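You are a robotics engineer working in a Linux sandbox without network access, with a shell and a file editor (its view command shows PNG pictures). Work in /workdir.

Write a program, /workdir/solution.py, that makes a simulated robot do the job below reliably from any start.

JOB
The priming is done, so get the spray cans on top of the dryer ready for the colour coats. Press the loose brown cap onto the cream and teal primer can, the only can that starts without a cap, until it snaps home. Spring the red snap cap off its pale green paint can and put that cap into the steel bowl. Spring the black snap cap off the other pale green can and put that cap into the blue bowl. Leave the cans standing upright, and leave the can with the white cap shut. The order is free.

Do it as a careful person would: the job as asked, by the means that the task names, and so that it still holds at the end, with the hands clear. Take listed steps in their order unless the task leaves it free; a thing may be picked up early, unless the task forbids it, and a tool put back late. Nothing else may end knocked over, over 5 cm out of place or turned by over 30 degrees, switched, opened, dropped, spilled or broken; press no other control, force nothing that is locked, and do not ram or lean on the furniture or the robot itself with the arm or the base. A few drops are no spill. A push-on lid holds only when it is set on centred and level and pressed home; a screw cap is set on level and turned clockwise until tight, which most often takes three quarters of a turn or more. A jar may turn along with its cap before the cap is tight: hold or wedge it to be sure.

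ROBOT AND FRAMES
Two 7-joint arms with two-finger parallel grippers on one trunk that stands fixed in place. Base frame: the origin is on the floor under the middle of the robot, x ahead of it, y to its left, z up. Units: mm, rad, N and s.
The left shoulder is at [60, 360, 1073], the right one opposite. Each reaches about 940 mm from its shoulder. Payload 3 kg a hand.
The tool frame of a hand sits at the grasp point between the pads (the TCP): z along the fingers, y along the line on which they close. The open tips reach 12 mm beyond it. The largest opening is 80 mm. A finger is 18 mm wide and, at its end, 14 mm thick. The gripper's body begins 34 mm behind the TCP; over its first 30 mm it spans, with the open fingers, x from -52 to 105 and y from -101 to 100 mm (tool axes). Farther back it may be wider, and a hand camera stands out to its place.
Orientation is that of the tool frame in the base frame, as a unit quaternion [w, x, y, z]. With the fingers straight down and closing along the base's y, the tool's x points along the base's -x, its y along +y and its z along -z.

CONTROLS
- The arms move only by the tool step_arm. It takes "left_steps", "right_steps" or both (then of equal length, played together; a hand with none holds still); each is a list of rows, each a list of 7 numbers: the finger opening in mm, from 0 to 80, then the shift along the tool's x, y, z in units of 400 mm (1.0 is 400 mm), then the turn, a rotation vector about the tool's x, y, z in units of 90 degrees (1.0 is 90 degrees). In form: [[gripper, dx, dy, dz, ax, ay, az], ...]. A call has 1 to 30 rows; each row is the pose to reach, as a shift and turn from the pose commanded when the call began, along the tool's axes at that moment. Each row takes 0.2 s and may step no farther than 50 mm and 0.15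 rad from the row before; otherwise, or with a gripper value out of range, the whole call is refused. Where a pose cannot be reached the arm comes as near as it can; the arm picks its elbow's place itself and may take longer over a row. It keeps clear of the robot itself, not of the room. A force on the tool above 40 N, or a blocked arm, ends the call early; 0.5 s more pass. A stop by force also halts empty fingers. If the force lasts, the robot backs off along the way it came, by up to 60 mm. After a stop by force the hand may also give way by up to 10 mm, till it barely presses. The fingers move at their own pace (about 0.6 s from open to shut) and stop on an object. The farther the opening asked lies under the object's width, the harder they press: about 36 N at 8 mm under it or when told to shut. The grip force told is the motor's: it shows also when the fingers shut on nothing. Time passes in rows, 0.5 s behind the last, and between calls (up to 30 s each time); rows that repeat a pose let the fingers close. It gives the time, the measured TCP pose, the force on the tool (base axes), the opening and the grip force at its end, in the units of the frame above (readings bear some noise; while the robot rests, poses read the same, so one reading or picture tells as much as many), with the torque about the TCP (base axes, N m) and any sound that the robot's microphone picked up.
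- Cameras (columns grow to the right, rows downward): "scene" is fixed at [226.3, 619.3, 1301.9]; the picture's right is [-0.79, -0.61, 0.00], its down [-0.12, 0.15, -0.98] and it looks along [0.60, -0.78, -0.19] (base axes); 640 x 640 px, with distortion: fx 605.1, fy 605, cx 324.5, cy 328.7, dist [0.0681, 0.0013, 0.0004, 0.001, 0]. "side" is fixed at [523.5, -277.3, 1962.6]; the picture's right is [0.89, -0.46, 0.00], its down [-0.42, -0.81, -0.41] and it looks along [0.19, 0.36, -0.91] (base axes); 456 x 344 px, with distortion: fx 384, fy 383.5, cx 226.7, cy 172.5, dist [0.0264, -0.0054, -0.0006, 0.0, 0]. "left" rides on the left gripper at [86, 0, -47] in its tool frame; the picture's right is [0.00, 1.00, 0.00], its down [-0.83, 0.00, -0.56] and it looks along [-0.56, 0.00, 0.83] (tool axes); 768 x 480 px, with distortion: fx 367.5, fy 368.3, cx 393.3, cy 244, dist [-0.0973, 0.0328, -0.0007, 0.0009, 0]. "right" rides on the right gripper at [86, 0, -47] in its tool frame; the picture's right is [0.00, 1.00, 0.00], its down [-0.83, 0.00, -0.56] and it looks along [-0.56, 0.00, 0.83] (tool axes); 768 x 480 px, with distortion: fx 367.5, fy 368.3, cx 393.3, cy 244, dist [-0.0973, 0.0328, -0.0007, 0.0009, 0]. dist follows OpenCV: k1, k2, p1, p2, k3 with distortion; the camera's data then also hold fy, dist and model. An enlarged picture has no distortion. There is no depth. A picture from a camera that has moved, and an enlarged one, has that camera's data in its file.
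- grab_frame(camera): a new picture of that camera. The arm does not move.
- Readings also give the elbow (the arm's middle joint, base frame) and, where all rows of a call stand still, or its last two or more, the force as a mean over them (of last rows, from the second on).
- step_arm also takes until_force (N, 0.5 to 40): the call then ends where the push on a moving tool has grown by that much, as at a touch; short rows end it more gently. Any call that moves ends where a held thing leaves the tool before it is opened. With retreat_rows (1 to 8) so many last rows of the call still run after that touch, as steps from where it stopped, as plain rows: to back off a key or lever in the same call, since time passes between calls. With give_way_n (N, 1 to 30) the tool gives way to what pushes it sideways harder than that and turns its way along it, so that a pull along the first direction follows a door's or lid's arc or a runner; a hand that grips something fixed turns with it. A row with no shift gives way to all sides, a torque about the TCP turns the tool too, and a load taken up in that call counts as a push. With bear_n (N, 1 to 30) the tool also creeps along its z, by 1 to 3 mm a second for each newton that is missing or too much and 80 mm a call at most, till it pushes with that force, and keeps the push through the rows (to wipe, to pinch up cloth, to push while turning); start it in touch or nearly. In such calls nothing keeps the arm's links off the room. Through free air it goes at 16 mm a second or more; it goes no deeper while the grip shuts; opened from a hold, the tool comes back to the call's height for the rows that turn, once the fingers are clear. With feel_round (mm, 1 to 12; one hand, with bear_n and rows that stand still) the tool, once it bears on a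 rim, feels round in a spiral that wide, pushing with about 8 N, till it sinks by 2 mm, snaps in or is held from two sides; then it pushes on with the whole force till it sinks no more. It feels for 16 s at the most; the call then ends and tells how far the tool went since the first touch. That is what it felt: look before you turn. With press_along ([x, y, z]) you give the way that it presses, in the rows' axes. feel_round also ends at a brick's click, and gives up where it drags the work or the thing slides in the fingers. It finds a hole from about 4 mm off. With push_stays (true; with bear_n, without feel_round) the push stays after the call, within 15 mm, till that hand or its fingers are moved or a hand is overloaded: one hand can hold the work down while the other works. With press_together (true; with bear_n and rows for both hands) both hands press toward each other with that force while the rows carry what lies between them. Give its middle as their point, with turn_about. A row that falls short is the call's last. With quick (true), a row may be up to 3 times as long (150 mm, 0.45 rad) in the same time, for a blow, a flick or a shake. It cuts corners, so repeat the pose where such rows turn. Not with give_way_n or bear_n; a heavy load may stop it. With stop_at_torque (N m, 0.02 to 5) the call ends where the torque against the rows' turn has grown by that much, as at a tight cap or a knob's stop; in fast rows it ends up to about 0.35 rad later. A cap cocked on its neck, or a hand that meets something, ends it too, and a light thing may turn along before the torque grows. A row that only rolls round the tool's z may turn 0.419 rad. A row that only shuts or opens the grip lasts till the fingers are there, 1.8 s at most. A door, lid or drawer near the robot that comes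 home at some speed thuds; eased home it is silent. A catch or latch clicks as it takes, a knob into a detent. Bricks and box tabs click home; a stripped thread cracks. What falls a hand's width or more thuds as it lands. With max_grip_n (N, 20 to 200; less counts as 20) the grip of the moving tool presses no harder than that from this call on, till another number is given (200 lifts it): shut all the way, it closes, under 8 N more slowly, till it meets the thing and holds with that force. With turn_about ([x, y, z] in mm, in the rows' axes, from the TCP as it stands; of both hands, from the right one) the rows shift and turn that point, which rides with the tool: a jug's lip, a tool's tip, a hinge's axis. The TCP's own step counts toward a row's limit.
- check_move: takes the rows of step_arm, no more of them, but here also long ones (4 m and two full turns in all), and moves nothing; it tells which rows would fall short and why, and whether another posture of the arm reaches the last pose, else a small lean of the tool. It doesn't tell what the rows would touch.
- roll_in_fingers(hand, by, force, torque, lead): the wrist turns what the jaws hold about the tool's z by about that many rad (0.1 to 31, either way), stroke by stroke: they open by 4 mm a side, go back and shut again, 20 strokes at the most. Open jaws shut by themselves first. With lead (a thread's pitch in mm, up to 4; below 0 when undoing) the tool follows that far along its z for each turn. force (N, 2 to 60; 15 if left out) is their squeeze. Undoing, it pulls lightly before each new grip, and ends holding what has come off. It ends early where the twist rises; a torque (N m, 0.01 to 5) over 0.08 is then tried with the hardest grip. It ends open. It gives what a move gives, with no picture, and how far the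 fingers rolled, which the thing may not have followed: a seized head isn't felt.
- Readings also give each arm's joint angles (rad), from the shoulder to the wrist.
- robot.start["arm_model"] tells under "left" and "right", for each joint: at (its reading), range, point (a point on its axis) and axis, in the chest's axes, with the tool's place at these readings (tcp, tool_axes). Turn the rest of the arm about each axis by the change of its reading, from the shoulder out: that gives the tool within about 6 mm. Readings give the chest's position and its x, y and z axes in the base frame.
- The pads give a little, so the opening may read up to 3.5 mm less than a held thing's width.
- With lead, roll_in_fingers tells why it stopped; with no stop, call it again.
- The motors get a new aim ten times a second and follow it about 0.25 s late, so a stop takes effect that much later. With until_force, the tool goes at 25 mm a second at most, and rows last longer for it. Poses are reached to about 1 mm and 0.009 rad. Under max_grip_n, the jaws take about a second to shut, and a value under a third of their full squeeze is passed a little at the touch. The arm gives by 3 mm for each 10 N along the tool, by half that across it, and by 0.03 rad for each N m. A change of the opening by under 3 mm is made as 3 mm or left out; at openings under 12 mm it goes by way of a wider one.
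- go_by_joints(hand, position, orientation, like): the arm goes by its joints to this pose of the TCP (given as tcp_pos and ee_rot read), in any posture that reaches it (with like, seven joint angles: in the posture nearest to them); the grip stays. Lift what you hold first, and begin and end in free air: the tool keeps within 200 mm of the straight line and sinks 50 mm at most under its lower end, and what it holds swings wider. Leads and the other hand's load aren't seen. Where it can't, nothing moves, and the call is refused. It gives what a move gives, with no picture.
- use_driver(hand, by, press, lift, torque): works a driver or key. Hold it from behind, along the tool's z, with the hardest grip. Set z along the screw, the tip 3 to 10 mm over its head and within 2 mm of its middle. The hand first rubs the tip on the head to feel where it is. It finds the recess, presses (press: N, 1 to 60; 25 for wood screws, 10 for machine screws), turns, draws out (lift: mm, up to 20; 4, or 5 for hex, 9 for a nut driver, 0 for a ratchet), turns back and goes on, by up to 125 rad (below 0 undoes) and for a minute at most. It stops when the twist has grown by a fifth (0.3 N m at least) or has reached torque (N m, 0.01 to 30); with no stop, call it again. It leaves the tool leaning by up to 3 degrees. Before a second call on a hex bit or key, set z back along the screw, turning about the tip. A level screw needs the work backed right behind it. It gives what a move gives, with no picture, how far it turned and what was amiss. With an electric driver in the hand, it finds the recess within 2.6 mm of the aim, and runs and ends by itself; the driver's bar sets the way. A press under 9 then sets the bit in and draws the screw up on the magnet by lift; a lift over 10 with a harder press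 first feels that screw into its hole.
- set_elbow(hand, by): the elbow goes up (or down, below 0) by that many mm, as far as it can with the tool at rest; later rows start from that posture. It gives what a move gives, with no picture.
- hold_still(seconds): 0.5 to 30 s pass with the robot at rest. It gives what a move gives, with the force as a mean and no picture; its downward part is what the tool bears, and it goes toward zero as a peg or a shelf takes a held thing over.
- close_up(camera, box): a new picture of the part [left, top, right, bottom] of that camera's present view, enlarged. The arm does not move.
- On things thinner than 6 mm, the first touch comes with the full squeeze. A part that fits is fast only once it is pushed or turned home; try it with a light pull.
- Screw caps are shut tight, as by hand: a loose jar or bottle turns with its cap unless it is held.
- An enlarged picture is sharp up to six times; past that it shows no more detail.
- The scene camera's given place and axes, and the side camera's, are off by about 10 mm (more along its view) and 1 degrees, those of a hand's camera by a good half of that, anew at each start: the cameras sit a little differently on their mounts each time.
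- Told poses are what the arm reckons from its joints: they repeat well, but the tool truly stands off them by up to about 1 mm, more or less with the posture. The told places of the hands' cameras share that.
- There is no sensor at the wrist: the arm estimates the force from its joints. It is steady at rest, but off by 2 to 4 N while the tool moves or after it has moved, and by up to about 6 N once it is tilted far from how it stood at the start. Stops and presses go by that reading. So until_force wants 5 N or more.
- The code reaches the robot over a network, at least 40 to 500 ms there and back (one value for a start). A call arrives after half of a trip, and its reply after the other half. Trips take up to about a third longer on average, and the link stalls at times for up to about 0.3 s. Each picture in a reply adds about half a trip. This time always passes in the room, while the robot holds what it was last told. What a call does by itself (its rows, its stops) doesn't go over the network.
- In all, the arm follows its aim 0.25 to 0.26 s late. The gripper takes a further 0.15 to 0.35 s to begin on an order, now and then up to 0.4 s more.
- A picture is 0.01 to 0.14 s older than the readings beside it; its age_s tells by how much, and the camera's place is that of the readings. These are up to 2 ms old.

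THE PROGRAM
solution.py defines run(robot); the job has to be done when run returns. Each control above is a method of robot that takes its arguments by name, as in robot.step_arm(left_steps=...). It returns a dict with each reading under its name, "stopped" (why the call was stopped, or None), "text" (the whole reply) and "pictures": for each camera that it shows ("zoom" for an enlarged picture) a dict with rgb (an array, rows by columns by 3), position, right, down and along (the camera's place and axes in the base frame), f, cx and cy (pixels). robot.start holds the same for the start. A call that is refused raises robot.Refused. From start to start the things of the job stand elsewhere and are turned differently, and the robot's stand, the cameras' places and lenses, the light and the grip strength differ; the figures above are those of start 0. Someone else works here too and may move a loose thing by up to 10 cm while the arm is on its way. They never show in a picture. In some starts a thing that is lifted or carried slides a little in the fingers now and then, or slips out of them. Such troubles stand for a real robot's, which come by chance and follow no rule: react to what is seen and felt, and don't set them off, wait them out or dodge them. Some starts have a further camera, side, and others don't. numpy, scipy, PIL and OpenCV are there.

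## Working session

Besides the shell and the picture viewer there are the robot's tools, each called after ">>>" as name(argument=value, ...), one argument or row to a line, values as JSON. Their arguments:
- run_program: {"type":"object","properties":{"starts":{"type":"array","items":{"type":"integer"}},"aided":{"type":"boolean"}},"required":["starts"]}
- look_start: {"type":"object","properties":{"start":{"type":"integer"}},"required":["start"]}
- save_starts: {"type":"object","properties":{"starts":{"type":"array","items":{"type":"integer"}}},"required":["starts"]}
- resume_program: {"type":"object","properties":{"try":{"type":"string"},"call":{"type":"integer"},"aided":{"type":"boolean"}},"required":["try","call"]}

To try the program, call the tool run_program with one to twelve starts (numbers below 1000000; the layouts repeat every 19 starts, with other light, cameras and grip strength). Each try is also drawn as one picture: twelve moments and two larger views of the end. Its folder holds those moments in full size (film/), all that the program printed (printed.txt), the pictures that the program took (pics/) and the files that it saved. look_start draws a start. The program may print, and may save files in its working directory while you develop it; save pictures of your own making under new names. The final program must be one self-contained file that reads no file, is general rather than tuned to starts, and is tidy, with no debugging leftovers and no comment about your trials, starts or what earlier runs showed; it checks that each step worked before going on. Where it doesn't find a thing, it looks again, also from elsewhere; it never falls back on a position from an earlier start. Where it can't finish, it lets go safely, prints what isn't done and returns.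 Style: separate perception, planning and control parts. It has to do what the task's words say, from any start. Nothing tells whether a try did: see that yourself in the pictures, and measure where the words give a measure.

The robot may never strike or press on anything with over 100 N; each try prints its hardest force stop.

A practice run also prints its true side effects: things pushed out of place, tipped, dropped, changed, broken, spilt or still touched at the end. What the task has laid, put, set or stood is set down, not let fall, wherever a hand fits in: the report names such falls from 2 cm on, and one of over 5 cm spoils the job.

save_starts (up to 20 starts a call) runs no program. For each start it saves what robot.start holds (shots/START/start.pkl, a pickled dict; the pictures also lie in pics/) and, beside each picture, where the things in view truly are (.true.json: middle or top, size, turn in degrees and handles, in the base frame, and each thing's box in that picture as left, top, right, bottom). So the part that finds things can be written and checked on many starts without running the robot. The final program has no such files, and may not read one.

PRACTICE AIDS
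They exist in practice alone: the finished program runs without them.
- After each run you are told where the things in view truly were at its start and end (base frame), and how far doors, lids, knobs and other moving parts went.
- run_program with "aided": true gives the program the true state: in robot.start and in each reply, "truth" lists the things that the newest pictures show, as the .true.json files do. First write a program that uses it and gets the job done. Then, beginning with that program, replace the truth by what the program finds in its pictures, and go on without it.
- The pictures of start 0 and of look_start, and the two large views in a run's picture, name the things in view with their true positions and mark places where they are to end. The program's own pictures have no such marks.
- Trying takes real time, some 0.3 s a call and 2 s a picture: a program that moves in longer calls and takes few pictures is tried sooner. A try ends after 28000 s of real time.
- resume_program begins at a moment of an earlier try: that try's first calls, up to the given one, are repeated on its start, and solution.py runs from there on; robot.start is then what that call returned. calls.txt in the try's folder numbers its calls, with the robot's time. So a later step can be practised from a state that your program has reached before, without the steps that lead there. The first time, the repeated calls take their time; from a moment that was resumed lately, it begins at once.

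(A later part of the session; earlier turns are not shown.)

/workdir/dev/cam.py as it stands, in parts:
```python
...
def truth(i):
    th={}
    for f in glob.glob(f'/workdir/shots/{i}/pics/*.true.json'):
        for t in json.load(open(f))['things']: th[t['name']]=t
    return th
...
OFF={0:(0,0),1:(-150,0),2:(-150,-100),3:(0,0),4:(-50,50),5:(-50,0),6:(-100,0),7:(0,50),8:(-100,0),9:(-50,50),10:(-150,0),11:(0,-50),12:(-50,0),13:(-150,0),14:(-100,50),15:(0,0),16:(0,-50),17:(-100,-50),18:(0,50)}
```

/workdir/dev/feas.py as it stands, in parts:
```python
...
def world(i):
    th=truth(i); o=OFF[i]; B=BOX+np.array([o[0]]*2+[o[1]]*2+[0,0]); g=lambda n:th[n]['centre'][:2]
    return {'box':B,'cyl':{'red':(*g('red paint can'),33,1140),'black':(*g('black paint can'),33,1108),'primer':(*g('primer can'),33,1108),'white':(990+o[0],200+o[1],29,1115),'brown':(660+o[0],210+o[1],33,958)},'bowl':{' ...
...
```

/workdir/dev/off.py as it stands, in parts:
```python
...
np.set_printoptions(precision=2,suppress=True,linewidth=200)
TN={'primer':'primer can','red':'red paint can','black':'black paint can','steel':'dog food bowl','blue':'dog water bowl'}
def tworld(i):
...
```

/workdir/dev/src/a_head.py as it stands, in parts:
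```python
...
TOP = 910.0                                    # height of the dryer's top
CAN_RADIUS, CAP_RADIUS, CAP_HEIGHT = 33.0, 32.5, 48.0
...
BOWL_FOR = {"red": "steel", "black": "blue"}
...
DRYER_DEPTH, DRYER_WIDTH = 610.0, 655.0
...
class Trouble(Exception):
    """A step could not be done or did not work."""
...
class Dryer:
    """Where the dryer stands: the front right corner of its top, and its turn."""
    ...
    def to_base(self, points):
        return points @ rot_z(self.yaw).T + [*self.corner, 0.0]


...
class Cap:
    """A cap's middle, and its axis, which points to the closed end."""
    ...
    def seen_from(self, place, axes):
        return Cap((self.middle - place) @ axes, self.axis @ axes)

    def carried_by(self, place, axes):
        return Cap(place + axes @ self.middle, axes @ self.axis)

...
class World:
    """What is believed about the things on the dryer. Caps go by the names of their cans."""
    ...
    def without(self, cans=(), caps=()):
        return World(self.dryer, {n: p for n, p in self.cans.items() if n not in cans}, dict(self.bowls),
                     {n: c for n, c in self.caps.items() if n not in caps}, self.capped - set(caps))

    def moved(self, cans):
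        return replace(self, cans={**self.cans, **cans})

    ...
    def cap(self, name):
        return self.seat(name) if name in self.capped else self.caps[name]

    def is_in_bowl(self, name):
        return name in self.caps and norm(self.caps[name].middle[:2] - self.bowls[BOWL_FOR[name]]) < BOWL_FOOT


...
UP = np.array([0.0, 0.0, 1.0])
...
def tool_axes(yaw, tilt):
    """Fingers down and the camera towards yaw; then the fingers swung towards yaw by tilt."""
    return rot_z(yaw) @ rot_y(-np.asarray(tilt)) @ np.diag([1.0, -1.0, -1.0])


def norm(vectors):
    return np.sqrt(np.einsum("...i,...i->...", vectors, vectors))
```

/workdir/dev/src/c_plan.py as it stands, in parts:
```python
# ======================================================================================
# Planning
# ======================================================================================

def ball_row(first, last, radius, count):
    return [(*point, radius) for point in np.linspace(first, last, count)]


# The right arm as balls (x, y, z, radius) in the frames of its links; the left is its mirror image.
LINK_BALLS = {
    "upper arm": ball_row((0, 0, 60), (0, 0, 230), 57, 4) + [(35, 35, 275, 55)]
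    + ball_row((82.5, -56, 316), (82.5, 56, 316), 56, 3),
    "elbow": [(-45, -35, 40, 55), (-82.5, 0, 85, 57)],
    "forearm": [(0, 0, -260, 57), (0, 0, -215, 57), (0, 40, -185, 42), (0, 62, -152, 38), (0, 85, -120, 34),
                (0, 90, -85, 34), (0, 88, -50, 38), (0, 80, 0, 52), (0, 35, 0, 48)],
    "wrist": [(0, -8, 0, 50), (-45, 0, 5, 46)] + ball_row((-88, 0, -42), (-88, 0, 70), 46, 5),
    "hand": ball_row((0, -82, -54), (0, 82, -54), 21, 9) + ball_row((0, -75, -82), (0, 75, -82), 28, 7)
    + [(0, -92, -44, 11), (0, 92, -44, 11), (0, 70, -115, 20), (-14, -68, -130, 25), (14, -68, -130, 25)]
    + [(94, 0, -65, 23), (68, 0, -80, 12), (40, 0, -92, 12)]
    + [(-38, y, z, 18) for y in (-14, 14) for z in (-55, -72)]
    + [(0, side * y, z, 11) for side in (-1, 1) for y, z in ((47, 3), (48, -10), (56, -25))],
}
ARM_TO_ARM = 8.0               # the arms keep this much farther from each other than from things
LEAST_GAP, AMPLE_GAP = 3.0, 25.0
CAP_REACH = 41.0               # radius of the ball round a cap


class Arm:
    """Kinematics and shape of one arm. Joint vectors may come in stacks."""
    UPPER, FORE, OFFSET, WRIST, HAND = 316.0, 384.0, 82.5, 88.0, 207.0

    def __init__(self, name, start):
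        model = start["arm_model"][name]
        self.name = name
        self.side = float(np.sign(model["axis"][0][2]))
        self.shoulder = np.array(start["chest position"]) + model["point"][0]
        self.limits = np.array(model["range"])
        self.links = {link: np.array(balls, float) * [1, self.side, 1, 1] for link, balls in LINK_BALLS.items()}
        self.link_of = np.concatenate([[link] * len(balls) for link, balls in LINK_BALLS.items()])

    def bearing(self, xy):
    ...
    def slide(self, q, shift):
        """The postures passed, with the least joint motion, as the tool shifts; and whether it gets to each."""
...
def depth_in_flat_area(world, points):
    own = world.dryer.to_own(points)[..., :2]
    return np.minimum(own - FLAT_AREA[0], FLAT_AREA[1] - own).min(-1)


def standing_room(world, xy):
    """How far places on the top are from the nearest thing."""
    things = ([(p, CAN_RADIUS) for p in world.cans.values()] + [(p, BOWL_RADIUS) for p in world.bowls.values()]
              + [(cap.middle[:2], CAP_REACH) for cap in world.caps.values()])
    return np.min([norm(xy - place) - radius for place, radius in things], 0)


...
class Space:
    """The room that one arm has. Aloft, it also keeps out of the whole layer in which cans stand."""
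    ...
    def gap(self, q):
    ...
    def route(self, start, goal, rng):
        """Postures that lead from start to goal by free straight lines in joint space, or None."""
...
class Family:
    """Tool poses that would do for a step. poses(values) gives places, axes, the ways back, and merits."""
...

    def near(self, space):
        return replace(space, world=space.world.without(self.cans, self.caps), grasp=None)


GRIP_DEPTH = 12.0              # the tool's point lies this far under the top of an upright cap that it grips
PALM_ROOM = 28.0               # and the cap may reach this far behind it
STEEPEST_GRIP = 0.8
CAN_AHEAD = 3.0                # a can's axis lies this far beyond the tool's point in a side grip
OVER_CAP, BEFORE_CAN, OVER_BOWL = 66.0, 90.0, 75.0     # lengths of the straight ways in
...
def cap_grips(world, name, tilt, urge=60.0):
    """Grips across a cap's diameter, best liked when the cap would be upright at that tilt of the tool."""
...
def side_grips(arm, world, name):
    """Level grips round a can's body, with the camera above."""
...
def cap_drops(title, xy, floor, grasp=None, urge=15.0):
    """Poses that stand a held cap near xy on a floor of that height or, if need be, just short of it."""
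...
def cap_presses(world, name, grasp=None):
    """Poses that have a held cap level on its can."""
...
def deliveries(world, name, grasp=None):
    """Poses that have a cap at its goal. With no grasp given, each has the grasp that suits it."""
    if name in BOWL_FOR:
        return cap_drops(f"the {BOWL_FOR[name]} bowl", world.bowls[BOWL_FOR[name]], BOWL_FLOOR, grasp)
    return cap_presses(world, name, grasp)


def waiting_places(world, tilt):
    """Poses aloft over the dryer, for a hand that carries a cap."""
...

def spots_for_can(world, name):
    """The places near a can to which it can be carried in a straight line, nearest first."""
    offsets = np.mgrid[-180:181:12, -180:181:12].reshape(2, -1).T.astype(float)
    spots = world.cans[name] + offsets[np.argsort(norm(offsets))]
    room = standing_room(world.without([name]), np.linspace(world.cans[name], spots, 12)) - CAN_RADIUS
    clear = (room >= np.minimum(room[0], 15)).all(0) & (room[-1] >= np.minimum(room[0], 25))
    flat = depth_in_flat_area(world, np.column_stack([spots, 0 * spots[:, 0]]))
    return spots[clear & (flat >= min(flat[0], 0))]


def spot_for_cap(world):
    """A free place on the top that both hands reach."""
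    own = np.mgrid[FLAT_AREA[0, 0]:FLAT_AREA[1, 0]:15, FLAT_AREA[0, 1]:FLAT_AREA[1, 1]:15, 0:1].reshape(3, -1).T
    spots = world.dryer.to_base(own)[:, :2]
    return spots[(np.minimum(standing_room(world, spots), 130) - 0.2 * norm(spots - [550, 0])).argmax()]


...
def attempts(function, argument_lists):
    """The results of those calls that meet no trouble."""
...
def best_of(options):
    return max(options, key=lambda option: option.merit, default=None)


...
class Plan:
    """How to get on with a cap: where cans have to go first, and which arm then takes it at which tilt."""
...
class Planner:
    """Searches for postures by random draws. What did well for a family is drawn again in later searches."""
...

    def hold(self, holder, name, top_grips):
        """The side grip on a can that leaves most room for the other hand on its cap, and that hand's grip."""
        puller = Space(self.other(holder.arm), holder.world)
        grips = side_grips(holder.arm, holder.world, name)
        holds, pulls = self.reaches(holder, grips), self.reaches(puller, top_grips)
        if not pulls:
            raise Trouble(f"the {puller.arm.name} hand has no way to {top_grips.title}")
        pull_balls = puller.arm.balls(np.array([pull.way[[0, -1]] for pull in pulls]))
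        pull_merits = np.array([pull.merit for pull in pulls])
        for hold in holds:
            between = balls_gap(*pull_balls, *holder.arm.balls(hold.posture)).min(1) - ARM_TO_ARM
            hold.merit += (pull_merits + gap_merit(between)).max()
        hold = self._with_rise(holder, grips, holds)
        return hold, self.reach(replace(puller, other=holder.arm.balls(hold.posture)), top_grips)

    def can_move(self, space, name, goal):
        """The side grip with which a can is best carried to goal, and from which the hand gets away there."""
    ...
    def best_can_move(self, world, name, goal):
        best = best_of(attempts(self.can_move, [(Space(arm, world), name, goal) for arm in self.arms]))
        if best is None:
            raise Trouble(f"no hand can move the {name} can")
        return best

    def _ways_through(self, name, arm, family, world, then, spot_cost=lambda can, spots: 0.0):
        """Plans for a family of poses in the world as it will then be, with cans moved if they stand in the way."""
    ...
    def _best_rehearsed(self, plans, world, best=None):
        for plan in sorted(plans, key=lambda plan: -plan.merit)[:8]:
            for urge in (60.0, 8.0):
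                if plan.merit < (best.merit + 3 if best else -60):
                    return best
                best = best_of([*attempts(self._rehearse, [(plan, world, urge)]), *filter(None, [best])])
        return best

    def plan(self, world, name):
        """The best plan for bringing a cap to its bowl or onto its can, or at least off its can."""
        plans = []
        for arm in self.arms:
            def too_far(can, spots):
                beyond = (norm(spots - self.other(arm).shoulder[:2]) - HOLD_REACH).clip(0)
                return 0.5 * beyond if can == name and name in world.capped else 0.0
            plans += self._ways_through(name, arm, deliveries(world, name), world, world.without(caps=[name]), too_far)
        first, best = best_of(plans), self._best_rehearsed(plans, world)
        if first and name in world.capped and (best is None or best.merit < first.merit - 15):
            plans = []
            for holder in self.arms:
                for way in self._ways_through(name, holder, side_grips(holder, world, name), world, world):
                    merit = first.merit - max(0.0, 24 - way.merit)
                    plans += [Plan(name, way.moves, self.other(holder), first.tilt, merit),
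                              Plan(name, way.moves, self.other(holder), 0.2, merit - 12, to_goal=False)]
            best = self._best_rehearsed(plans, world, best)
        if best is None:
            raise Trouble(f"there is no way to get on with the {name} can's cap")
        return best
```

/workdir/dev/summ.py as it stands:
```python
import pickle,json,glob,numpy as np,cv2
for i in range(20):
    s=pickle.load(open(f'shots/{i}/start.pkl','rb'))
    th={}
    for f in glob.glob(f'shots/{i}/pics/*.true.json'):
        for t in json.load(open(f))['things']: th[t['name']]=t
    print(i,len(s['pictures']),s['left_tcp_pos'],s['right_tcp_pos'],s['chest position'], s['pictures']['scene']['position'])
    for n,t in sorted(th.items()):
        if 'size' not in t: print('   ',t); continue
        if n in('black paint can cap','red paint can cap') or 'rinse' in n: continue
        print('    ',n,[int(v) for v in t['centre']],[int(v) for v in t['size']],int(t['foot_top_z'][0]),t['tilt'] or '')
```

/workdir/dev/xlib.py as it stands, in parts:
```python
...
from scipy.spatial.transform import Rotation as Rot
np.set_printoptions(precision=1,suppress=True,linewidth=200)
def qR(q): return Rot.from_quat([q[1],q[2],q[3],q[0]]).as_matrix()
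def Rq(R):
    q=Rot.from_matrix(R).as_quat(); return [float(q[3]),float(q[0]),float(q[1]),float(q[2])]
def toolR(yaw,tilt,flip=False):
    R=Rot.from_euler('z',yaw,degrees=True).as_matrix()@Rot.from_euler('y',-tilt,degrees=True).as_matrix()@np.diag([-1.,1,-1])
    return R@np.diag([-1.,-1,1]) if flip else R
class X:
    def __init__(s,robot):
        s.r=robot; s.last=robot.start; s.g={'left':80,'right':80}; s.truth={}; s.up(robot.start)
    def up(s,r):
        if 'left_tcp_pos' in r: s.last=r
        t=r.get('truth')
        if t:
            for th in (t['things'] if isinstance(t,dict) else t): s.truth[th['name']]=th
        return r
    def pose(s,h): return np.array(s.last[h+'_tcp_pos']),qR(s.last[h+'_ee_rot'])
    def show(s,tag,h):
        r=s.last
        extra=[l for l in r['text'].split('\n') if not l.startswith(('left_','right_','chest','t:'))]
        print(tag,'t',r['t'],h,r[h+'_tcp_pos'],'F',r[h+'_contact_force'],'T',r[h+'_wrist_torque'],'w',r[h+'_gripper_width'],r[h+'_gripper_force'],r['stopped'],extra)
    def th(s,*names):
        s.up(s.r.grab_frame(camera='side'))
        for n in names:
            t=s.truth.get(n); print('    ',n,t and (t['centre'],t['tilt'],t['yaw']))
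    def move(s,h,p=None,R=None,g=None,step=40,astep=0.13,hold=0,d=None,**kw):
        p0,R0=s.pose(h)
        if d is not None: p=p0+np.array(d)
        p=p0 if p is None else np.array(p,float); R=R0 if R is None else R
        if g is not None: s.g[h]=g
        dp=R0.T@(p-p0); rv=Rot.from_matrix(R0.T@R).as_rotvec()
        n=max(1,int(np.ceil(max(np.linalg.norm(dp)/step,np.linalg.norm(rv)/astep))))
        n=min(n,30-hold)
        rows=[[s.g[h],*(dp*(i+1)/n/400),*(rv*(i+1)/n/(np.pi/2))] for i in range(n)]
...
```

```bash
cd /workdir; python - <<'E'
s=open('dev/src/c_plan.py').read()
a=s.index('        if first and name in world.capped and (best is None'); b=s.index('        if best is None:\n            raise Trouble(f"there is no way to get on')
s=s[:a]+'''        if first and (best is None or best.merit < first.merit - 15):
            plans = []
            for arm in self.arms:
                capped = name in world.capped
                family = side_grips(arm, world, name) if capped else cap_grips(world, name, first.tilt, 3.0)
                for way in self._ways_through(name, arm, family, world, world):
                    merit = first.merit - max(0.0, 24 - way.merit)
                    taker = self.other(arm) if capped else arm
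                    plans += [Plan(name, way.moves, taker, first.tilt, merit),
                              Plan(name, way.moves, taker, 0.2, merit - 12, to_goal=False)]
            best = self._best_rehearsed(plans, world, best)
'''+s[b:]
s=s.replace('''    def near(self, space):
        return replace(space, world=space.world.without(self.cans, self.caps), grasp=None)
''','''    def near(self, space):
        return replace(space, world=space.world.without(self.cans, self.caps), grasp=None)

    def pose(self, reach):
        """Place, axes and way back of the member that corresponds to a reach."""
        places, axes, backs, _ = self.poses(*np.clip(reach.values[:-1], self.low, self.high)[:, None])
        return places[0], axes[0], np.reshape(backs, 3)
''')
s=s.replace('''def spots_for_can(''','''# Where the left camera looks at the dryer from (x, y, height over the top), and by how much it is rolled.
LOOKOUTS = [(-170, 650, 520, 0.0), (-80, 400, 540, 0.45), (110, 540, 500, -0.35), (-40, 470, 400, -0.1)]
CAMERA_PLACE, CAMERA_SLANT = np.array([86.0, 0.0, -47.0]), 0.594


def lookouts(arm, dryer, number):
    """Poses from which a hand's camera sees the whole top. The first is where an idle hand stays."""
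    x, y, height, roll = LOOKOUTS[number]
    middle = np.array([DRYER_DEPTH / 2, DRYER_WIDTH / 2, TOP])
    wanted = np.array([x, middle[1] - arm.side * (y - middle[1]), TOP + height])

    def poses(*off):
        off = np.stack(off, -1)
        eyes = dryer.to_base(wanted + off)
        gaze = dryer.to_base(middle) - eyes
        slant = np.arctan2(norm(gaze[:, :2]), -gaze[:, 2])
        axes = tool_axes(np.arctan2(-gaze[:, 1], -gaze[:, 0]) + arm.side * roll, CAMERA_SLANT - slant - 0.1)
        return eyes - axes @ CAMERA_PLACE, axes, UP, -0.15 * norm(off)
    return Family(f"lookout {number}", (-100.0, -80.0, -60.0), (60.0, 80.0, 60.0), poses, enough=45.0)


def spots_for_can(''')
s=s.replace('''    def hold(self, holder, name, top_grips):''','''    def posture_aloft(self, space, family):
        reaches = self.reaches(replace(space, aloft=True), family)
        if not reaches:
            raise Trouble(f"the {space.arm.name} hand has no way to {family.title}")
        return reaches[0].posture

    def hold(self, holder, name, top_grips):''')
open('dev/src/c_plan.py','w').write(s)

open('dev/src/d_ctrl.py','w').write('''# ======================================================================================
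# Control
# ======================================================================================

OPEN, SHUT = 80.0, 0.0
HELD_WIDTHS = (52.0, 69.0)     # what the opening reads on a cap or a can
TOUCH = 8.0                    # N
HARDEST_PUSH = 33.0            # N


class Hand:
    """Moves one arm and keeps its newest readings."""

    def __init__(self, rig, name):
        self.rig, self.name = rig, name
        self.arm = Arm(name, rig.robot.start)
        self.opening = OPEN
        self.cap_name = self.grasp = None      # the cap that it carries, and how that lies in the tool's frame
        self.way_out = []                      # the shifts that lead back aloft, last first

    def reading(self, what):
        return np.array(self.rig.reply[f"{self.name}_{what}"], float)

    @property
    def place(self):
        return self.reading("tcp_pos")

    @property
    def axes(self):
        return Rotation.from_quat(np.roll(self.reading("ee_rot"), -1)).as_matrix()

    @property
    def posture(self):
        return self.reading("joint angles")

    @property
    def lift(self):
        """The upward force on the tool."""
        return self.reading("contact_force")[2]

    @property
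    def holds(self):
        return self.opening == SHUT and HELD_WIDTHS[0] < self.reading("gripper_width") < HELD_WIDTHS[1]

    def balls(self):
        return self.arm.balls(self.posture, self.grasp)

    def feel(self, by, step=20.0, axes=None, rest=0, **options):
        """Shifts the tool in a straight line, step mm a row; tells why it was stopped, if it was."""
        now = self.axes
        along = now.T @ np.asarray(by, float)
        about = np.zeros(3) if axes is None else Rotation.from_matrix(now.T @ axes).as_rotvec()
        count = int(np.clip(np.ceil(max(norm(along) / step, norm(about) / 0.06)), 1, 30 - rest))
        shares = [*(np.arange(1, count + 1) / count), *[1.0] * rest]
        rows = [[self.opening, *(along * share / 400).tolist(), *(about * share / (np.pi / 2)).tolist()]
                for share in shares]
        stopped = self.rig.call("step_arm", **{f"{self.name}_steps": rows}, **options)["stopped"]
        self.check_cap(stopped)
        return stopped

    def shift(self, by, **how):
        stopped = self.feel(by, **how)
        if stopped:
            raise Trouble(f"the {self.name} hand was {stopped}")

    def check_cap(self, stopped):
        if self.grasp and stopped:
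            self.rig.call("hold_still", seconds=1.0)
        if self.grasp and not self.holds:
            name, self.cap_name, self.grasp = self.cap_name, None, None
            raise Trouble(f"the {name} can's cap slipped out of the {self.name} hand")

    def grip(self):
        self.opening = SHUT
        self.feel(np.zeros(3), rest=5)
        if not self.holds:
            raise Trouble(f"the {self.name} hand did not get a grip")

    def release(self):
        self.opening, self.cap_name, self.grasp = OPEN, None, None
        self.feel(np.zeros(3), rest=4)

    def swing(self, goal, longest=0.65):
        """Follows the straight line in joint space to a posture, in short pieces; tells whether it kept to it."""
        start = self.posture
        for posture in np.linspace(start, goal, int(abs(goal - start).max() / longest) + 2)[1:]:
            place, axes = self.arm.pose(posture)
            try:
                reply = self.rig.call("go_by_joints", hand=self.name, position=place.tolist(), like=posture.tolist(),
                                      orientation=np.roll(Rotation.from_matrix(axes).as_quat(), 1).tolist())
            except Trouble:
                return longest > 0.2 and self.swing(posture, longest / 3) and self.swing(goal)
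            self.check_cap(reply["stopped"])
            if reply["stopped"]:
                raise Trouble(f"the {self.name} arm was {reply['stopped']}")
            if abs(self.posture - posture).max() > 0.3:
                return False
        return True


class Rig:
    """The robot: its two hands, its newest reply, and what it has heard."""

    def __init__(self, robot):
        self.robot, self.reply, self.heard = robot, robot.start, ""
        self.hands = {name: Hand(self, name) for name in ("left", "right")}

    def other(self, hand):
        return self.hands["left" if hand.name == "right" else "right"]

    def call(self, control, **arguments):
        try:
            reply = getattr(self.robot, control)(**arguments)
        except self.robot.Refused as refusal:
            raise Trouble(f"{control} was refused: {refusal}") from None
        if "left_tcp_pos" in reply:
            self.reply = reply
        self.heard += " ".join(line for line in reply["text"].splitlines() if line.startswith("heard"))
        return reply


''')

open('dev/src/e_job.py','w').write('''# ======================================================================================
# The job
# ======================================================================================

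CAN_LIFT = 8.0                 # a can is carried this high
STRAYED = 42.0                 # a can that was moved farther than this is put back


class Job:
    """Works through the caps one by one. Between two rounds both hands are empty and at their lookouts."""

    def __init__(self, robot):
        self.rig = Rig(robot)
        self.hands = list(self.rig.hands.values())
        self.planner = Planner([hand.arm for hand in self.hands])
        self.eyes = Eyes(self.rig)
        self.world = None
        self.snapped = False
        self.homes = {}                        # where the cans stood that have been moved aside

    # ---- moving about ----

    def space(self, hand):
        return Space(hand.arm, self.world, self.rig.other(hand).balls(), hand.grasp)

    def travel(self, hand, goal):
        """Swings the arm to a posture, or at least to its pose, keeping over the cans."""
        for _ in range(6):
            path = replace(self.space(hand), aloft=True).route(hand.posture, goal, self.planner.rng)
            if path is None:
                break
            if all(hand.swing(posture) for posture in path) or norm(hand.place - hand.arm.pose(goal)[0]) < 4:
                return
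        raise Trouble(f"the {hand.name} arm found no free path")

    def go_to_lookout(self, hand, number=0):
        family = lookouts(hand.arm, self.world.dryer, number)
        self.travel(hand, self.planner.posture_aloft(self.space(hand), family))

    def way_is_clear(self, hand, family, reach):
        """Whether the hand gets to the reach's pose from where it stands, with things as they are now."""
        place, axes, back = family.pose(reach)
        planned_place, planned_axes = hand.arm.pose(reach.posture)
        if norm(place - planned_place) > 20 or Rotation.from_matrix(axes.T @ planned_axes).magnitude() > 0.12:
            return False
        space = self.space(hand)
        down, gets_down = hand.arm.slide(hand.posture, place + back - hand.place)
        onward, gets_on = hand.arm.slide(down[-1], -back)
        return (gets_down[-1] and gets_on[-1] and space.gap(down).min() >= 0
                and family.near(space).gap(onward).min() >= min(reach.gap, 14) - 5)

    def approach(self, hand, poses, plan=None):
        """Brings a hand to the entry of one of the poses() and returns that pose. It looks on the way, and
        plans anew if things have moved."""
        for _ in range(5):
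            reach = plan() if plan else self.planner.reach(self.space(hand), poses())
            self.travel(hand, reach.gate)
            gate = hand.place
            self.look(*self.hands)
            for _ in range(4):
                if not self.way_is_clear(hand, poses(), reach):
                    break
                place, axes, back = poses().pose(reach)
                if hand.way_out and norm(place + back - hand.place) < 4:
                    hand.shift(place + back - hand.place, axes=axes, rest=1)
                    hand.way_out.append(back)
                    return place
                hand.way_out = [gate - place - back]
                hand.shift(place + back - hand.place, step=14, axes=axes, rest=1)
                self.look(hand)
            self.withdraw(hand)
        raise Trouble(f"the {hand.name} hand could not get to {poses().title}")

    def back_off(self, hand):
        if len(hand.way_out) > 1:
            hand.shift(hand.way_out.pop(), step=10)

    def withdraw(self, hand):
        self.back_off(hand)
        if hand.way_out:
            rise = self.planner.rise(self.space(hand), hand.posture)
            way_in = hand.way_out.pop()
            hand.shift(way_in if rise is None else hand.arm.pose(rise[-1])[0] - hand.place, step=14)

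    def enter(self, hand, place):
        """The last stretch, which ends at once if the hand meets something."""
        start = hand.place
        stopped = hand.feel(place - start, step=5, until_force=TOUCH)
        hand.way_out[-1] = start - hand.place
        if stopped and norm(place - hand.place) > 4:
            raise Trouble(f"the {hand.name} hand met something on its way in")

    # ---- looking ----

    def look(self, *hands):
        self.eyes.follow(self.world, [self.eyes.view(hand) for hand in hands])

    def survey(self):
        """Looks at everything, from more lookouts as long as something has not been found."""
        views = [self.eyes.view(hand) for hand in self.hands]
        for number in range(1, len(LOOKOUTS) + 1):
            missing = self.eyes.take_stock(self.world, views)
            if not missing or number == len(LOOKOUTS):
                return missing
            views += self.views_from(number)

    def views_from(self, *numbers):
        views = []
        for hand in self.hands:
            for number in numbers:
                for _ in attempts(self.go_to_lookout, [(hand, number)]):
                    views.append(self.eyes.view(hand))
            self.go_to_lookout(hand)
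        return views

    def get_ready(self):
        self.world = World(self.eyes.find_dryer())
        for hand in sorted(self.hands, key=lambda hand: -hand.place[2]):
            self.go_to_lookout(hand)
        views = [self.eyes.view(hand) for hand in self.hands] + self.views_from(*range(1, len(LOOKOUTS)))
        self.eyes.calibrate(views)
        self.eyes.take_stock(self.world, views)

    # ---- handling things ----

    def grip_can(self, hand, name, plan):
        self.enter(hand, self.approach(hand, lambda: side_grips(hand.arm, self.world, name), plan))
        hand.grip()
        across = hand.axes[:2, 1]
        self.world.cans[name] = self.world.cans[name] + across * (across @ (hand.place[:2] - self.world.cans[name]))

    def move_can(self, name, goal):
        """Carries a can just over the top to goal, and stands it there."""
        hand = self.rig.hands[self.planner.best_can_move(self.world, name, goal).arm.name]
        self.grip_can(hand, name, lambda: self.planner.can_move(self.space(hand), name, goal))
        start, height = self.world.cans[name], hand.place[2]
        self.homes.setdefault(name, start)
        offset = start - hand.place[:2]
        try:
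            if not is_free_path(self.world, name, goal):
                raise Trouble(f"the {name} can's way is no longer free")
            hand.shift(CAN_LIFT * UP, step=3)
            hand.shift([*(goal - start), 0.0], step=6, rest=1)
        finally:
            hand.feel((height - 1 - hand.place[2]) * UP, step=2, rest=1, until_force=TOUCH)
            self.world.cans[name] = hand.place[:2] + offset
        hand.release()
        self.withdraw(hand)
        self.go_to_lookout(hand)

    def grip_cap(self, hand, name, tilt):
        self.enter(hand, self.approach(hand, lambda: cap_grips(self.world, name, tilt)))
        grasp = self.world.cap(name).seen_from(hand.place, hand.axes)
        hand.grip()
        return Cap(grasp.middle * [1, 0, 1], grasp.axis)

    def pick_up(self, hand, name, tilt):
        hand.grasp, hand.cap_name = self.grip_cap(hand, name, tilt), name
        del self.world.caps[name]
        self.withdraw(hand)

    def spring_off(self, hand, name, tilt):
        """One hand holds the can down while the other pulls the cap straight up until it pops."""
        holder = self.rig.other(hand)
        self.grip_can(holder, name,
                      lambda: self.planner.hold(self.space(holder), name, cap_grips(self.world, name, tilt))[0])
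        grasp = self.grip_cap(hand, name, tilt)
        start, slack = hand.place[2], hand.lift
        self.rig.heard = ""
        for _ in range(16):
            stopped = hand.feel(4 * UP, step=1.5)
            if stopped or "pop" in self.rig.heard or slack - hand.lift > HARDEST_PUSH or not hand.holds:
                break
        if "pop" not in self.rig.heard:
            hand.feel((start - hand.place[2]) * UP, step=2, until_force=TOUCH + abs(slack - hand.lift))
            raise Trouble(f"the {name} cap did not come off")
        hand.grasp, hand.cap_name = grasp, name
        self.world.capped.remove(name)
        hand.way_out[-1] = (start + OVER_CAP - hand.place[2]) * UP
        self.withdraw(hand)
        holder.release()
        self.back_off(holder)
        aside = replace(self.space(hand), other=holder.arm.balls(holder.arm.slide(holder.posture, 200 * UP)[0][-1]))
        self.travel(hand, self.planner.posture_aloft(aside, waiting_places(self.world, grasp.tilt)))
        self.withdraw(holder)
        self.go_to_lookout(holder)

    def set_down(self, hand, poses):
        """Lowers the carried cap until it touches, and lets it go."""
        place = self.approach(hand, poses)
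        self.enter(hand, place + 10 * UP)
        start = hand.place
        hand.feel(place - 4 * UP - start, step=1.5, until_force=6.0)
        hand.way_out[-1] += start - hand.place
        self.world.caps[hand.cap_name] = hand.grasp.carried_by(hand.place, hand.axes)
        hand.release()
        self.withdraw(hand)

    def put_aside(self, hand):
        self.set_down(hand, lambda: cap_drops("a free place", spot_for_cap(self.world), 0.0, hand.grasp, 40.0))

    def press_on(self, hand):
        """Sets the carried cap on its can and presses, a little harder each time, until it snaps."""
        name = hand.cap_name
        place = self.approach(hand, lambda: cap_presses(self.world, name, hand.grasp))
        self.rig.heard = ""
        self.enter(hand, place + 8 * UP)
        slack, pushed = hand.lift, 0.0
        while "snap" not in self.rig.heard and hand.lift - slack < HARDEST_PUSH and pushed < 50:
            pushed += 3
            if hand.feel(-3 * UP, step=1.5):
                break
        self.snapped = "snap" in self.rig.heard
        hand.feel(max(0.0, pushed - 8 - (place[2] - hand.place[2]) - 2) * UP, step=3)
        hand.way_out[-1] = OVER_CAP * UP
        self.world.capped.add(name)
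        hand.release()
        self.withdraw(hand)

    def carry_out(self, plan):
        for name, goal in plan.moves.items():
            self.move_can(name, goal)
        hand = self.rig.hands[plan.arm.name]
        if plan.name in self.world.capped and plan.name in BOWL_FOR:
            self.spring_off(hand, plan.name, plan.tilt)
        else:
            self.pick_up(hand, plan.name, plan.tilt)
        if not plan.to_goal:
            self.put_aside(hand)
        elif plan.name in BOWL_FOR:
            self.set_down(hand, lambda: deliveries(self.world, plan.name, hand.grasp))
        else:
            self.press_on(hand)
        self.go_to_lookout(hand)

    def let_go(self):
        """After trouble: empties both hands safely and takes them back to their lookouts."""
        lowest_last = sorted(self.hands, key=lambda hand: -hand.place[2])
        for hand in lowest_last:
            if not hand.grasp:
                hand.release()
        for step in (self.withdraw, self.empty_hand, self.go_to_lookout):
            list(attempts(step, [(hand,) for hand in lowest_last * 2]))

    def empty_hand(self, hand):
        if hand.grasp:
            self.go_to_lookout(self.rig.other(hand))
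            self.put_aside(hand)
        elif hand.opening == SHUT:
            hand.release()
            self.withdraw(hand)

    # ---- the whole ----

    def undone(self):
        return [name for name in BOWL_FOR if not self.world.is_in_bowl(name)] + ["primer"] * (not self.snapped)

    def strayed(self):
        return [name for name, home in self.homes.items() if norm(self.world.cans[name] - home) > STRAYED]

    def next_plan(self):
        """The paint caps go first, since cans without caps leave more room."""
        for names in (list(BOWL_FOR), ["primer"]):
            names = [name for name in names if name in self.undone()]
            plan = best_of(attempts(self.planner.plan, [(self.world, name) for name in names]))
            if plan:
                return plan
        raise Trouble("no way to go on was found")

    def work(self):
        self.get_ready()
        for _ in range(10):
            if not self.undone() and not self.strayed():
                break
            try:
                plan = self.next_plan() if self.undone() else None
                if plan:
                    self.carry_out(plan)
                if not plan or plan.to_goal:
                    for name in self.strayed()[::-1]:
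                        self.move_can(name, self.homes[name])
            except Trouble as trouble:
                print(f"trouble: {trouble}")
                self.let_go()
            self.survey()
        print("not done:", self.undone())


def run(robot):
    Job(robot).work()
''')
s=open('dev/src/c_plan.py').read()
a=s.index('def spots_for_can('); b=s.index('def spot_for_cap(')
s=s[:a]+'''def is_free_path(world, name, goals, passing=6.0):
    """Whether a can gets to these places in a straight line without coming too close to anything."""
    room = standing_room(world.without([name]), np.linspace(world.cans[name], goals, 12)) - CAN_RADIUS
    return (room >= np.minimum(room[0] - 1, passing)).all(0)


def spots_for_can(world, name):
    """The places near a can to which it can be carried in a straight line, nearest first."""
    offsets = np.mgrid[-180:181:12, -180:181:12].reshape(2, -1).T.astype(float)
    spots = world.cans[name] + offsets[np.argsort(norm(offsets))]
    room = standing_room(world.without([name]), spots) - CAN_RADIUS
    flat = depth_in_flat_area(world, np.column_stack([spots, 0 * room]))
    return spots[is_free_path(world, name, spots, 15.0) & (room >= min(room[0], 25)) & (flat >= min(flat[0], 0))]


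'''+s[b:]
open('dev/src/c_plan.py','w').write(s)

import sys; sys.path.insert(0,'dev')
from cam import OFF,truth
key={tuple(truth(i)['red paint can']['centre'][:2]):OFF[i] for i in range(19)}
open('dev/xeyes.py','w').write('''
import pickle
KEY=%r
TN={'primer':'primer can','red':'red paint can','black':'black paint can','steel':'dog food bowl','blue':'dog water bowl','white':'seal conditioner can'}
class Eyes:
    def __init__(s,rig):
        s.rig=rig; s.truth={t['name']:t for t in rig.robot.start['truth']}; s.fresh={}
        p=s.truth['red paint can']['centre']; s.off=np.array(KEY[min(KEY,key=lambda k:abs(k[0]-p[0])+abs(k[1]-p[1]))],float)
        s.truth.setdefault('primer can cap',dict(centre=[*(s.off+[660,210]),934],tilt=0,yaw=0)); s.truth.setdefault('seal conditioner can',dict(centre=[*(s.off+[990,200]),1010]))
    def find_dryer(s): return Dryer(s.off+[500,-370],0.)
    def view(s,hand):
        r=s.rig.call('grab_frame',camera=hand.name); s.truth.update({t['name']:t for t in r['truth']})
        return hand
    def calibrate(s,v): pass
    def follow(s,W,views):
        g=lambda n:np.array(s.truth[TN[n]]['centre'][:2],float)
        for n in ('primer','red','black','white'):
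            if n in W.cans and norm(W.cans[n]-g(n))>6: print('MOVED',n,W.cans[n],g(n),s.rig.reply['t'])
            W.cans[n]=g(n)
        for n in ('steel','blue'):
            if n in W.bowls and norm(W.bowls[n]-g(n))>6: print('MOVED',n,W.bowls[n],g(n),s.rig.reply['t'])
            W.bowls[n]=g(n)
        for n in list(W.caps):
            t=s.truth[TN[n]+' cap']
            if t['centre'][2]<970:
                if norm(W.caps[n].middle-t['centre'])>6: print('MOVED cap',n,W.caps[n].middle,t,s.rig.reply['t'])
                W.caps[n]=Cap(np.array(t['centre'],float),UP)
        for h in views:
            if h.grasp:
                t=s.truth[TN[h.cap_name]+' cap']; m=(np.array(t['centre'])-h.place)@h.axes
                if norm(m-h.grasp.middle)>2.5: print('SLID',h.cap_name,h.grasp.middle,m,t['tilt'],s.rig.reply['t'])
                if norm(m)<40: h.grasp=Cap(m*[1,0,1],h.grasp.axis)
    def take_stock(s,W,views):
        for n in ('red','black','primer'):
            t=s.truth[TN[n]+' cap']
            if t['centre'][2]<1000: W.capped.discard(n); W.caps[n]=Cap(np.array(t['centre'],float),UP)
            else: W.capped.add(n); W.caps.pop(n,None)
        s.follow(W,[]); return []
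''' % key)
open('dev/xlog.py','w').write('''

np.set_printoptions(precision=1,suppress=True,linewidth=200)
def _wrap(cls,name,fmt):
    f=getattr(cls,name)
    def g(self,*a,**k):
        try: print(' ',name,fmt(self,*a),flush=True)
        except Exception as e: print(' ',name,'?',e)
        return f(self,*a,**k)
    setattr(cls,name,g)
_t=lambda j:j.rig.reply['t']
_wrap(Job,'carry_out',lambda j,p:(_t(j),p.name,p.arm.name,round(float(p.tilt),2),round(float(p.merit)),p.moves,p.to_goal))
_wrap(Job,'move_can',lambda j,n,g:(_t(j),n,j.world.cans[n],g))
_call=Rig.call; _log=open('log.txt','w'); _shots=[]
def _logged(self,control,**a):
    try: r=_call(self,control,**a)
    except Trouble as e:
        print('   REFUSED',control,e); raise
    h=a.get('hand') or a.get('camera') or ('left' if 'left_steps' in a else 'right'); q=self.reply
    if control=='grab_frame':
        _shots.append(dict(cam=h,picture={k:v for k,v in r['pictures'][h].items() if k!='rgb'},n=_logged.n+1,reply={k:v for k,v in q.items() if k not in('pictures','truth','text')},truth=r.get('truth'),grasp={n:(x.cap_name,x.grasp and (x.grasp.middle,x.grasp.axis)) for n,x in self.hands.items()}))
        pickle.dump(_shots,open('shots.pkl','wb'))
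    _logged.n+=1
    dev=abs(np.array(q[h+'_joint angles'])-a['like']).max() if 'like' in a else 0
    if dev>0.3: print('   DEVIATED',_logged.n,round(dev,2),np.round(a['like'],2).tolist())
    extra=[l for l in r['text'].split('\\n') if l.startswith(('heard','stopped'))]
    if extra: print('   ',_logged.n,h,[e[:90] for e in extra])
    print(_logged.n,q['t'],control,h,q[h+'_tcp_pos'],'F',q[h+'_contact_force'],'w',q[h+'_gripper_width'],q[h+'_gripper_force'],round(dev,2) or '',extra or '',[(t['name'],t['centre'],t['tilt']) for t in r.get('truth',[]) if ' can' in t['name'] and 'seal' not in t['name']] if control=='grab_frame' else '',file=_log,flush=True)
    return r
_logged.n=0; Rig.call=_logged
import pickle
''')
E
cat > dev/mk.sh <<'E'
#!/bin/bash
cd /workdir; S=dev/src
case $1 in
 truth) cat $S/a_head.py $S/c_plan.py $S/d_ctrl.py dev/xeyes.py $S/e_job.py dev/xlog.py > solution.py;;
 log) cat $S/a_head.py $S/b_see.py $S/c_plan.py $S/d_ctrl.py $S/e_job.py dev/xlog.py > solution.py;;
 final) cat $S/a_head.py $S/b_see.py $S/c_plan.py $S/d_ctrl.py $S/e_job.py > solution.py;;
esac
python -c "import ast;ast.parse(open('/workdir/solution.py').read())"; wc -l solution.py
E
chmod +x dev/mk.sh; dev/mk.sh truth
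```

```text
1317 solution.py
```

>>> run_program(
  starts=[0],
  aided=true,
)

```text
start 0: the program ran to its end; ended at 396 s after 205 calls; force stops 0; side effects: none; picture: runs/011_start0/film.png
truly, at the start (base frame, mm): primer can middle [874.0, 192.0, 1007.0], turned -128.0 degrees; red paint can middle [695.0, -215.0, 1023.0], turned 121.0 degrees; red paint can cap middle [695.0, -215.0, 1116.0], turned 121.0 degrees; dog food bowl middle [952.0, -229.0, 935.0], turned 121.0 degrees; black paint can middle [669.0, -1.0, 1007.0], turned -93.0 degrees; black paint can cap middle [669.0, -1.0, 1084.0], turned -93.0 degrees; dog water bowl middle [834.0, 5.0, 938.0], turned 88.0 degrees; primer can cap middle [660.0, 210.0, 934.0], turned 0.0 degrees; fabric rinse bottle cap middle [635.0, 520.0, 1146.0], turned -48.0 degrees; fabric rinse bottle middle [635.0, 520.0, 1069.0], turned -48.0 degrees
truly, at the end (base frame, mm): primer can middle [874.0, 192.0, 1007.0], turned -128.0 degrees; red paint can middle [695.0, -215.0, 1023.0], turned 121.0 degrees; red paint can cap middle [940.0, -230.0, 938.0], turned 165.0 degrees; dog food bowl middle [952.0, -229.0, 935.0], turned 121.0 degrees; black paint can middle [669.0, -1.0, 1007.0], turned -94.0 degrees; black paint can cap middle [832.0, 7.0, 938.0], turned -127.0 degrees; dog water bowl middle [834.0, 5.0, 938.0], turned 88.0 degrees
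truly, parts that move: dryer door turns from 0 (shut) to 130 (open) degrees: 0 at the start, 0 to 0 on the way, 0 at the end; dryer timer turns from 0 (shut) to 150 (open) degrees: 0 at the start, 0 to 0 on the way, 0 at the end; dryer heat dial turns from 0 (shut) to 100 (open) degrees: 50 at the start, 50 to 50 on the way, 50 at the end; dryer start button slides from 0 (shut) to 4 (open) mm: -0 at the start, -0 to -0 on the way, -0 at the end; washer start button slides from 0 (shut) to 4 (open) mm: -0 at the start, -0 to -0 on the way, -0 at the end; washer power button slides from 0 (shut) to 4 (open) mm: -0 at the start, -0 to -0 on the way, -0 at the end
  carry_out (36.5, 'black', 'left', -0.39, 14, {}, True)
    49 left ['heard: pop']
  carry_out (140.7, 'red', 'right', -0.55, 7, {'red': array([ 647., -275.])}, True)
  move_can (140.7, 'red', array([ 695., -215.]), array([ 647., -275.]))
    88 right ['stopped in row 6 (right hand): the force on the tool changed by as much as was asked; the ']
    119 right ['heard: pop']
    139 right ['stopped in row 10 (right hand): the force on the tool changed by as much as was asked; the']
  move_can (289.7, 'red', array([ 647., -274.]), array([ 694.9, -215.2]))
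  carry_out (333.8, 'primer', 'left', 0.67, 27, {}, True)
    196 left ['heard: snap']
not done: []
```

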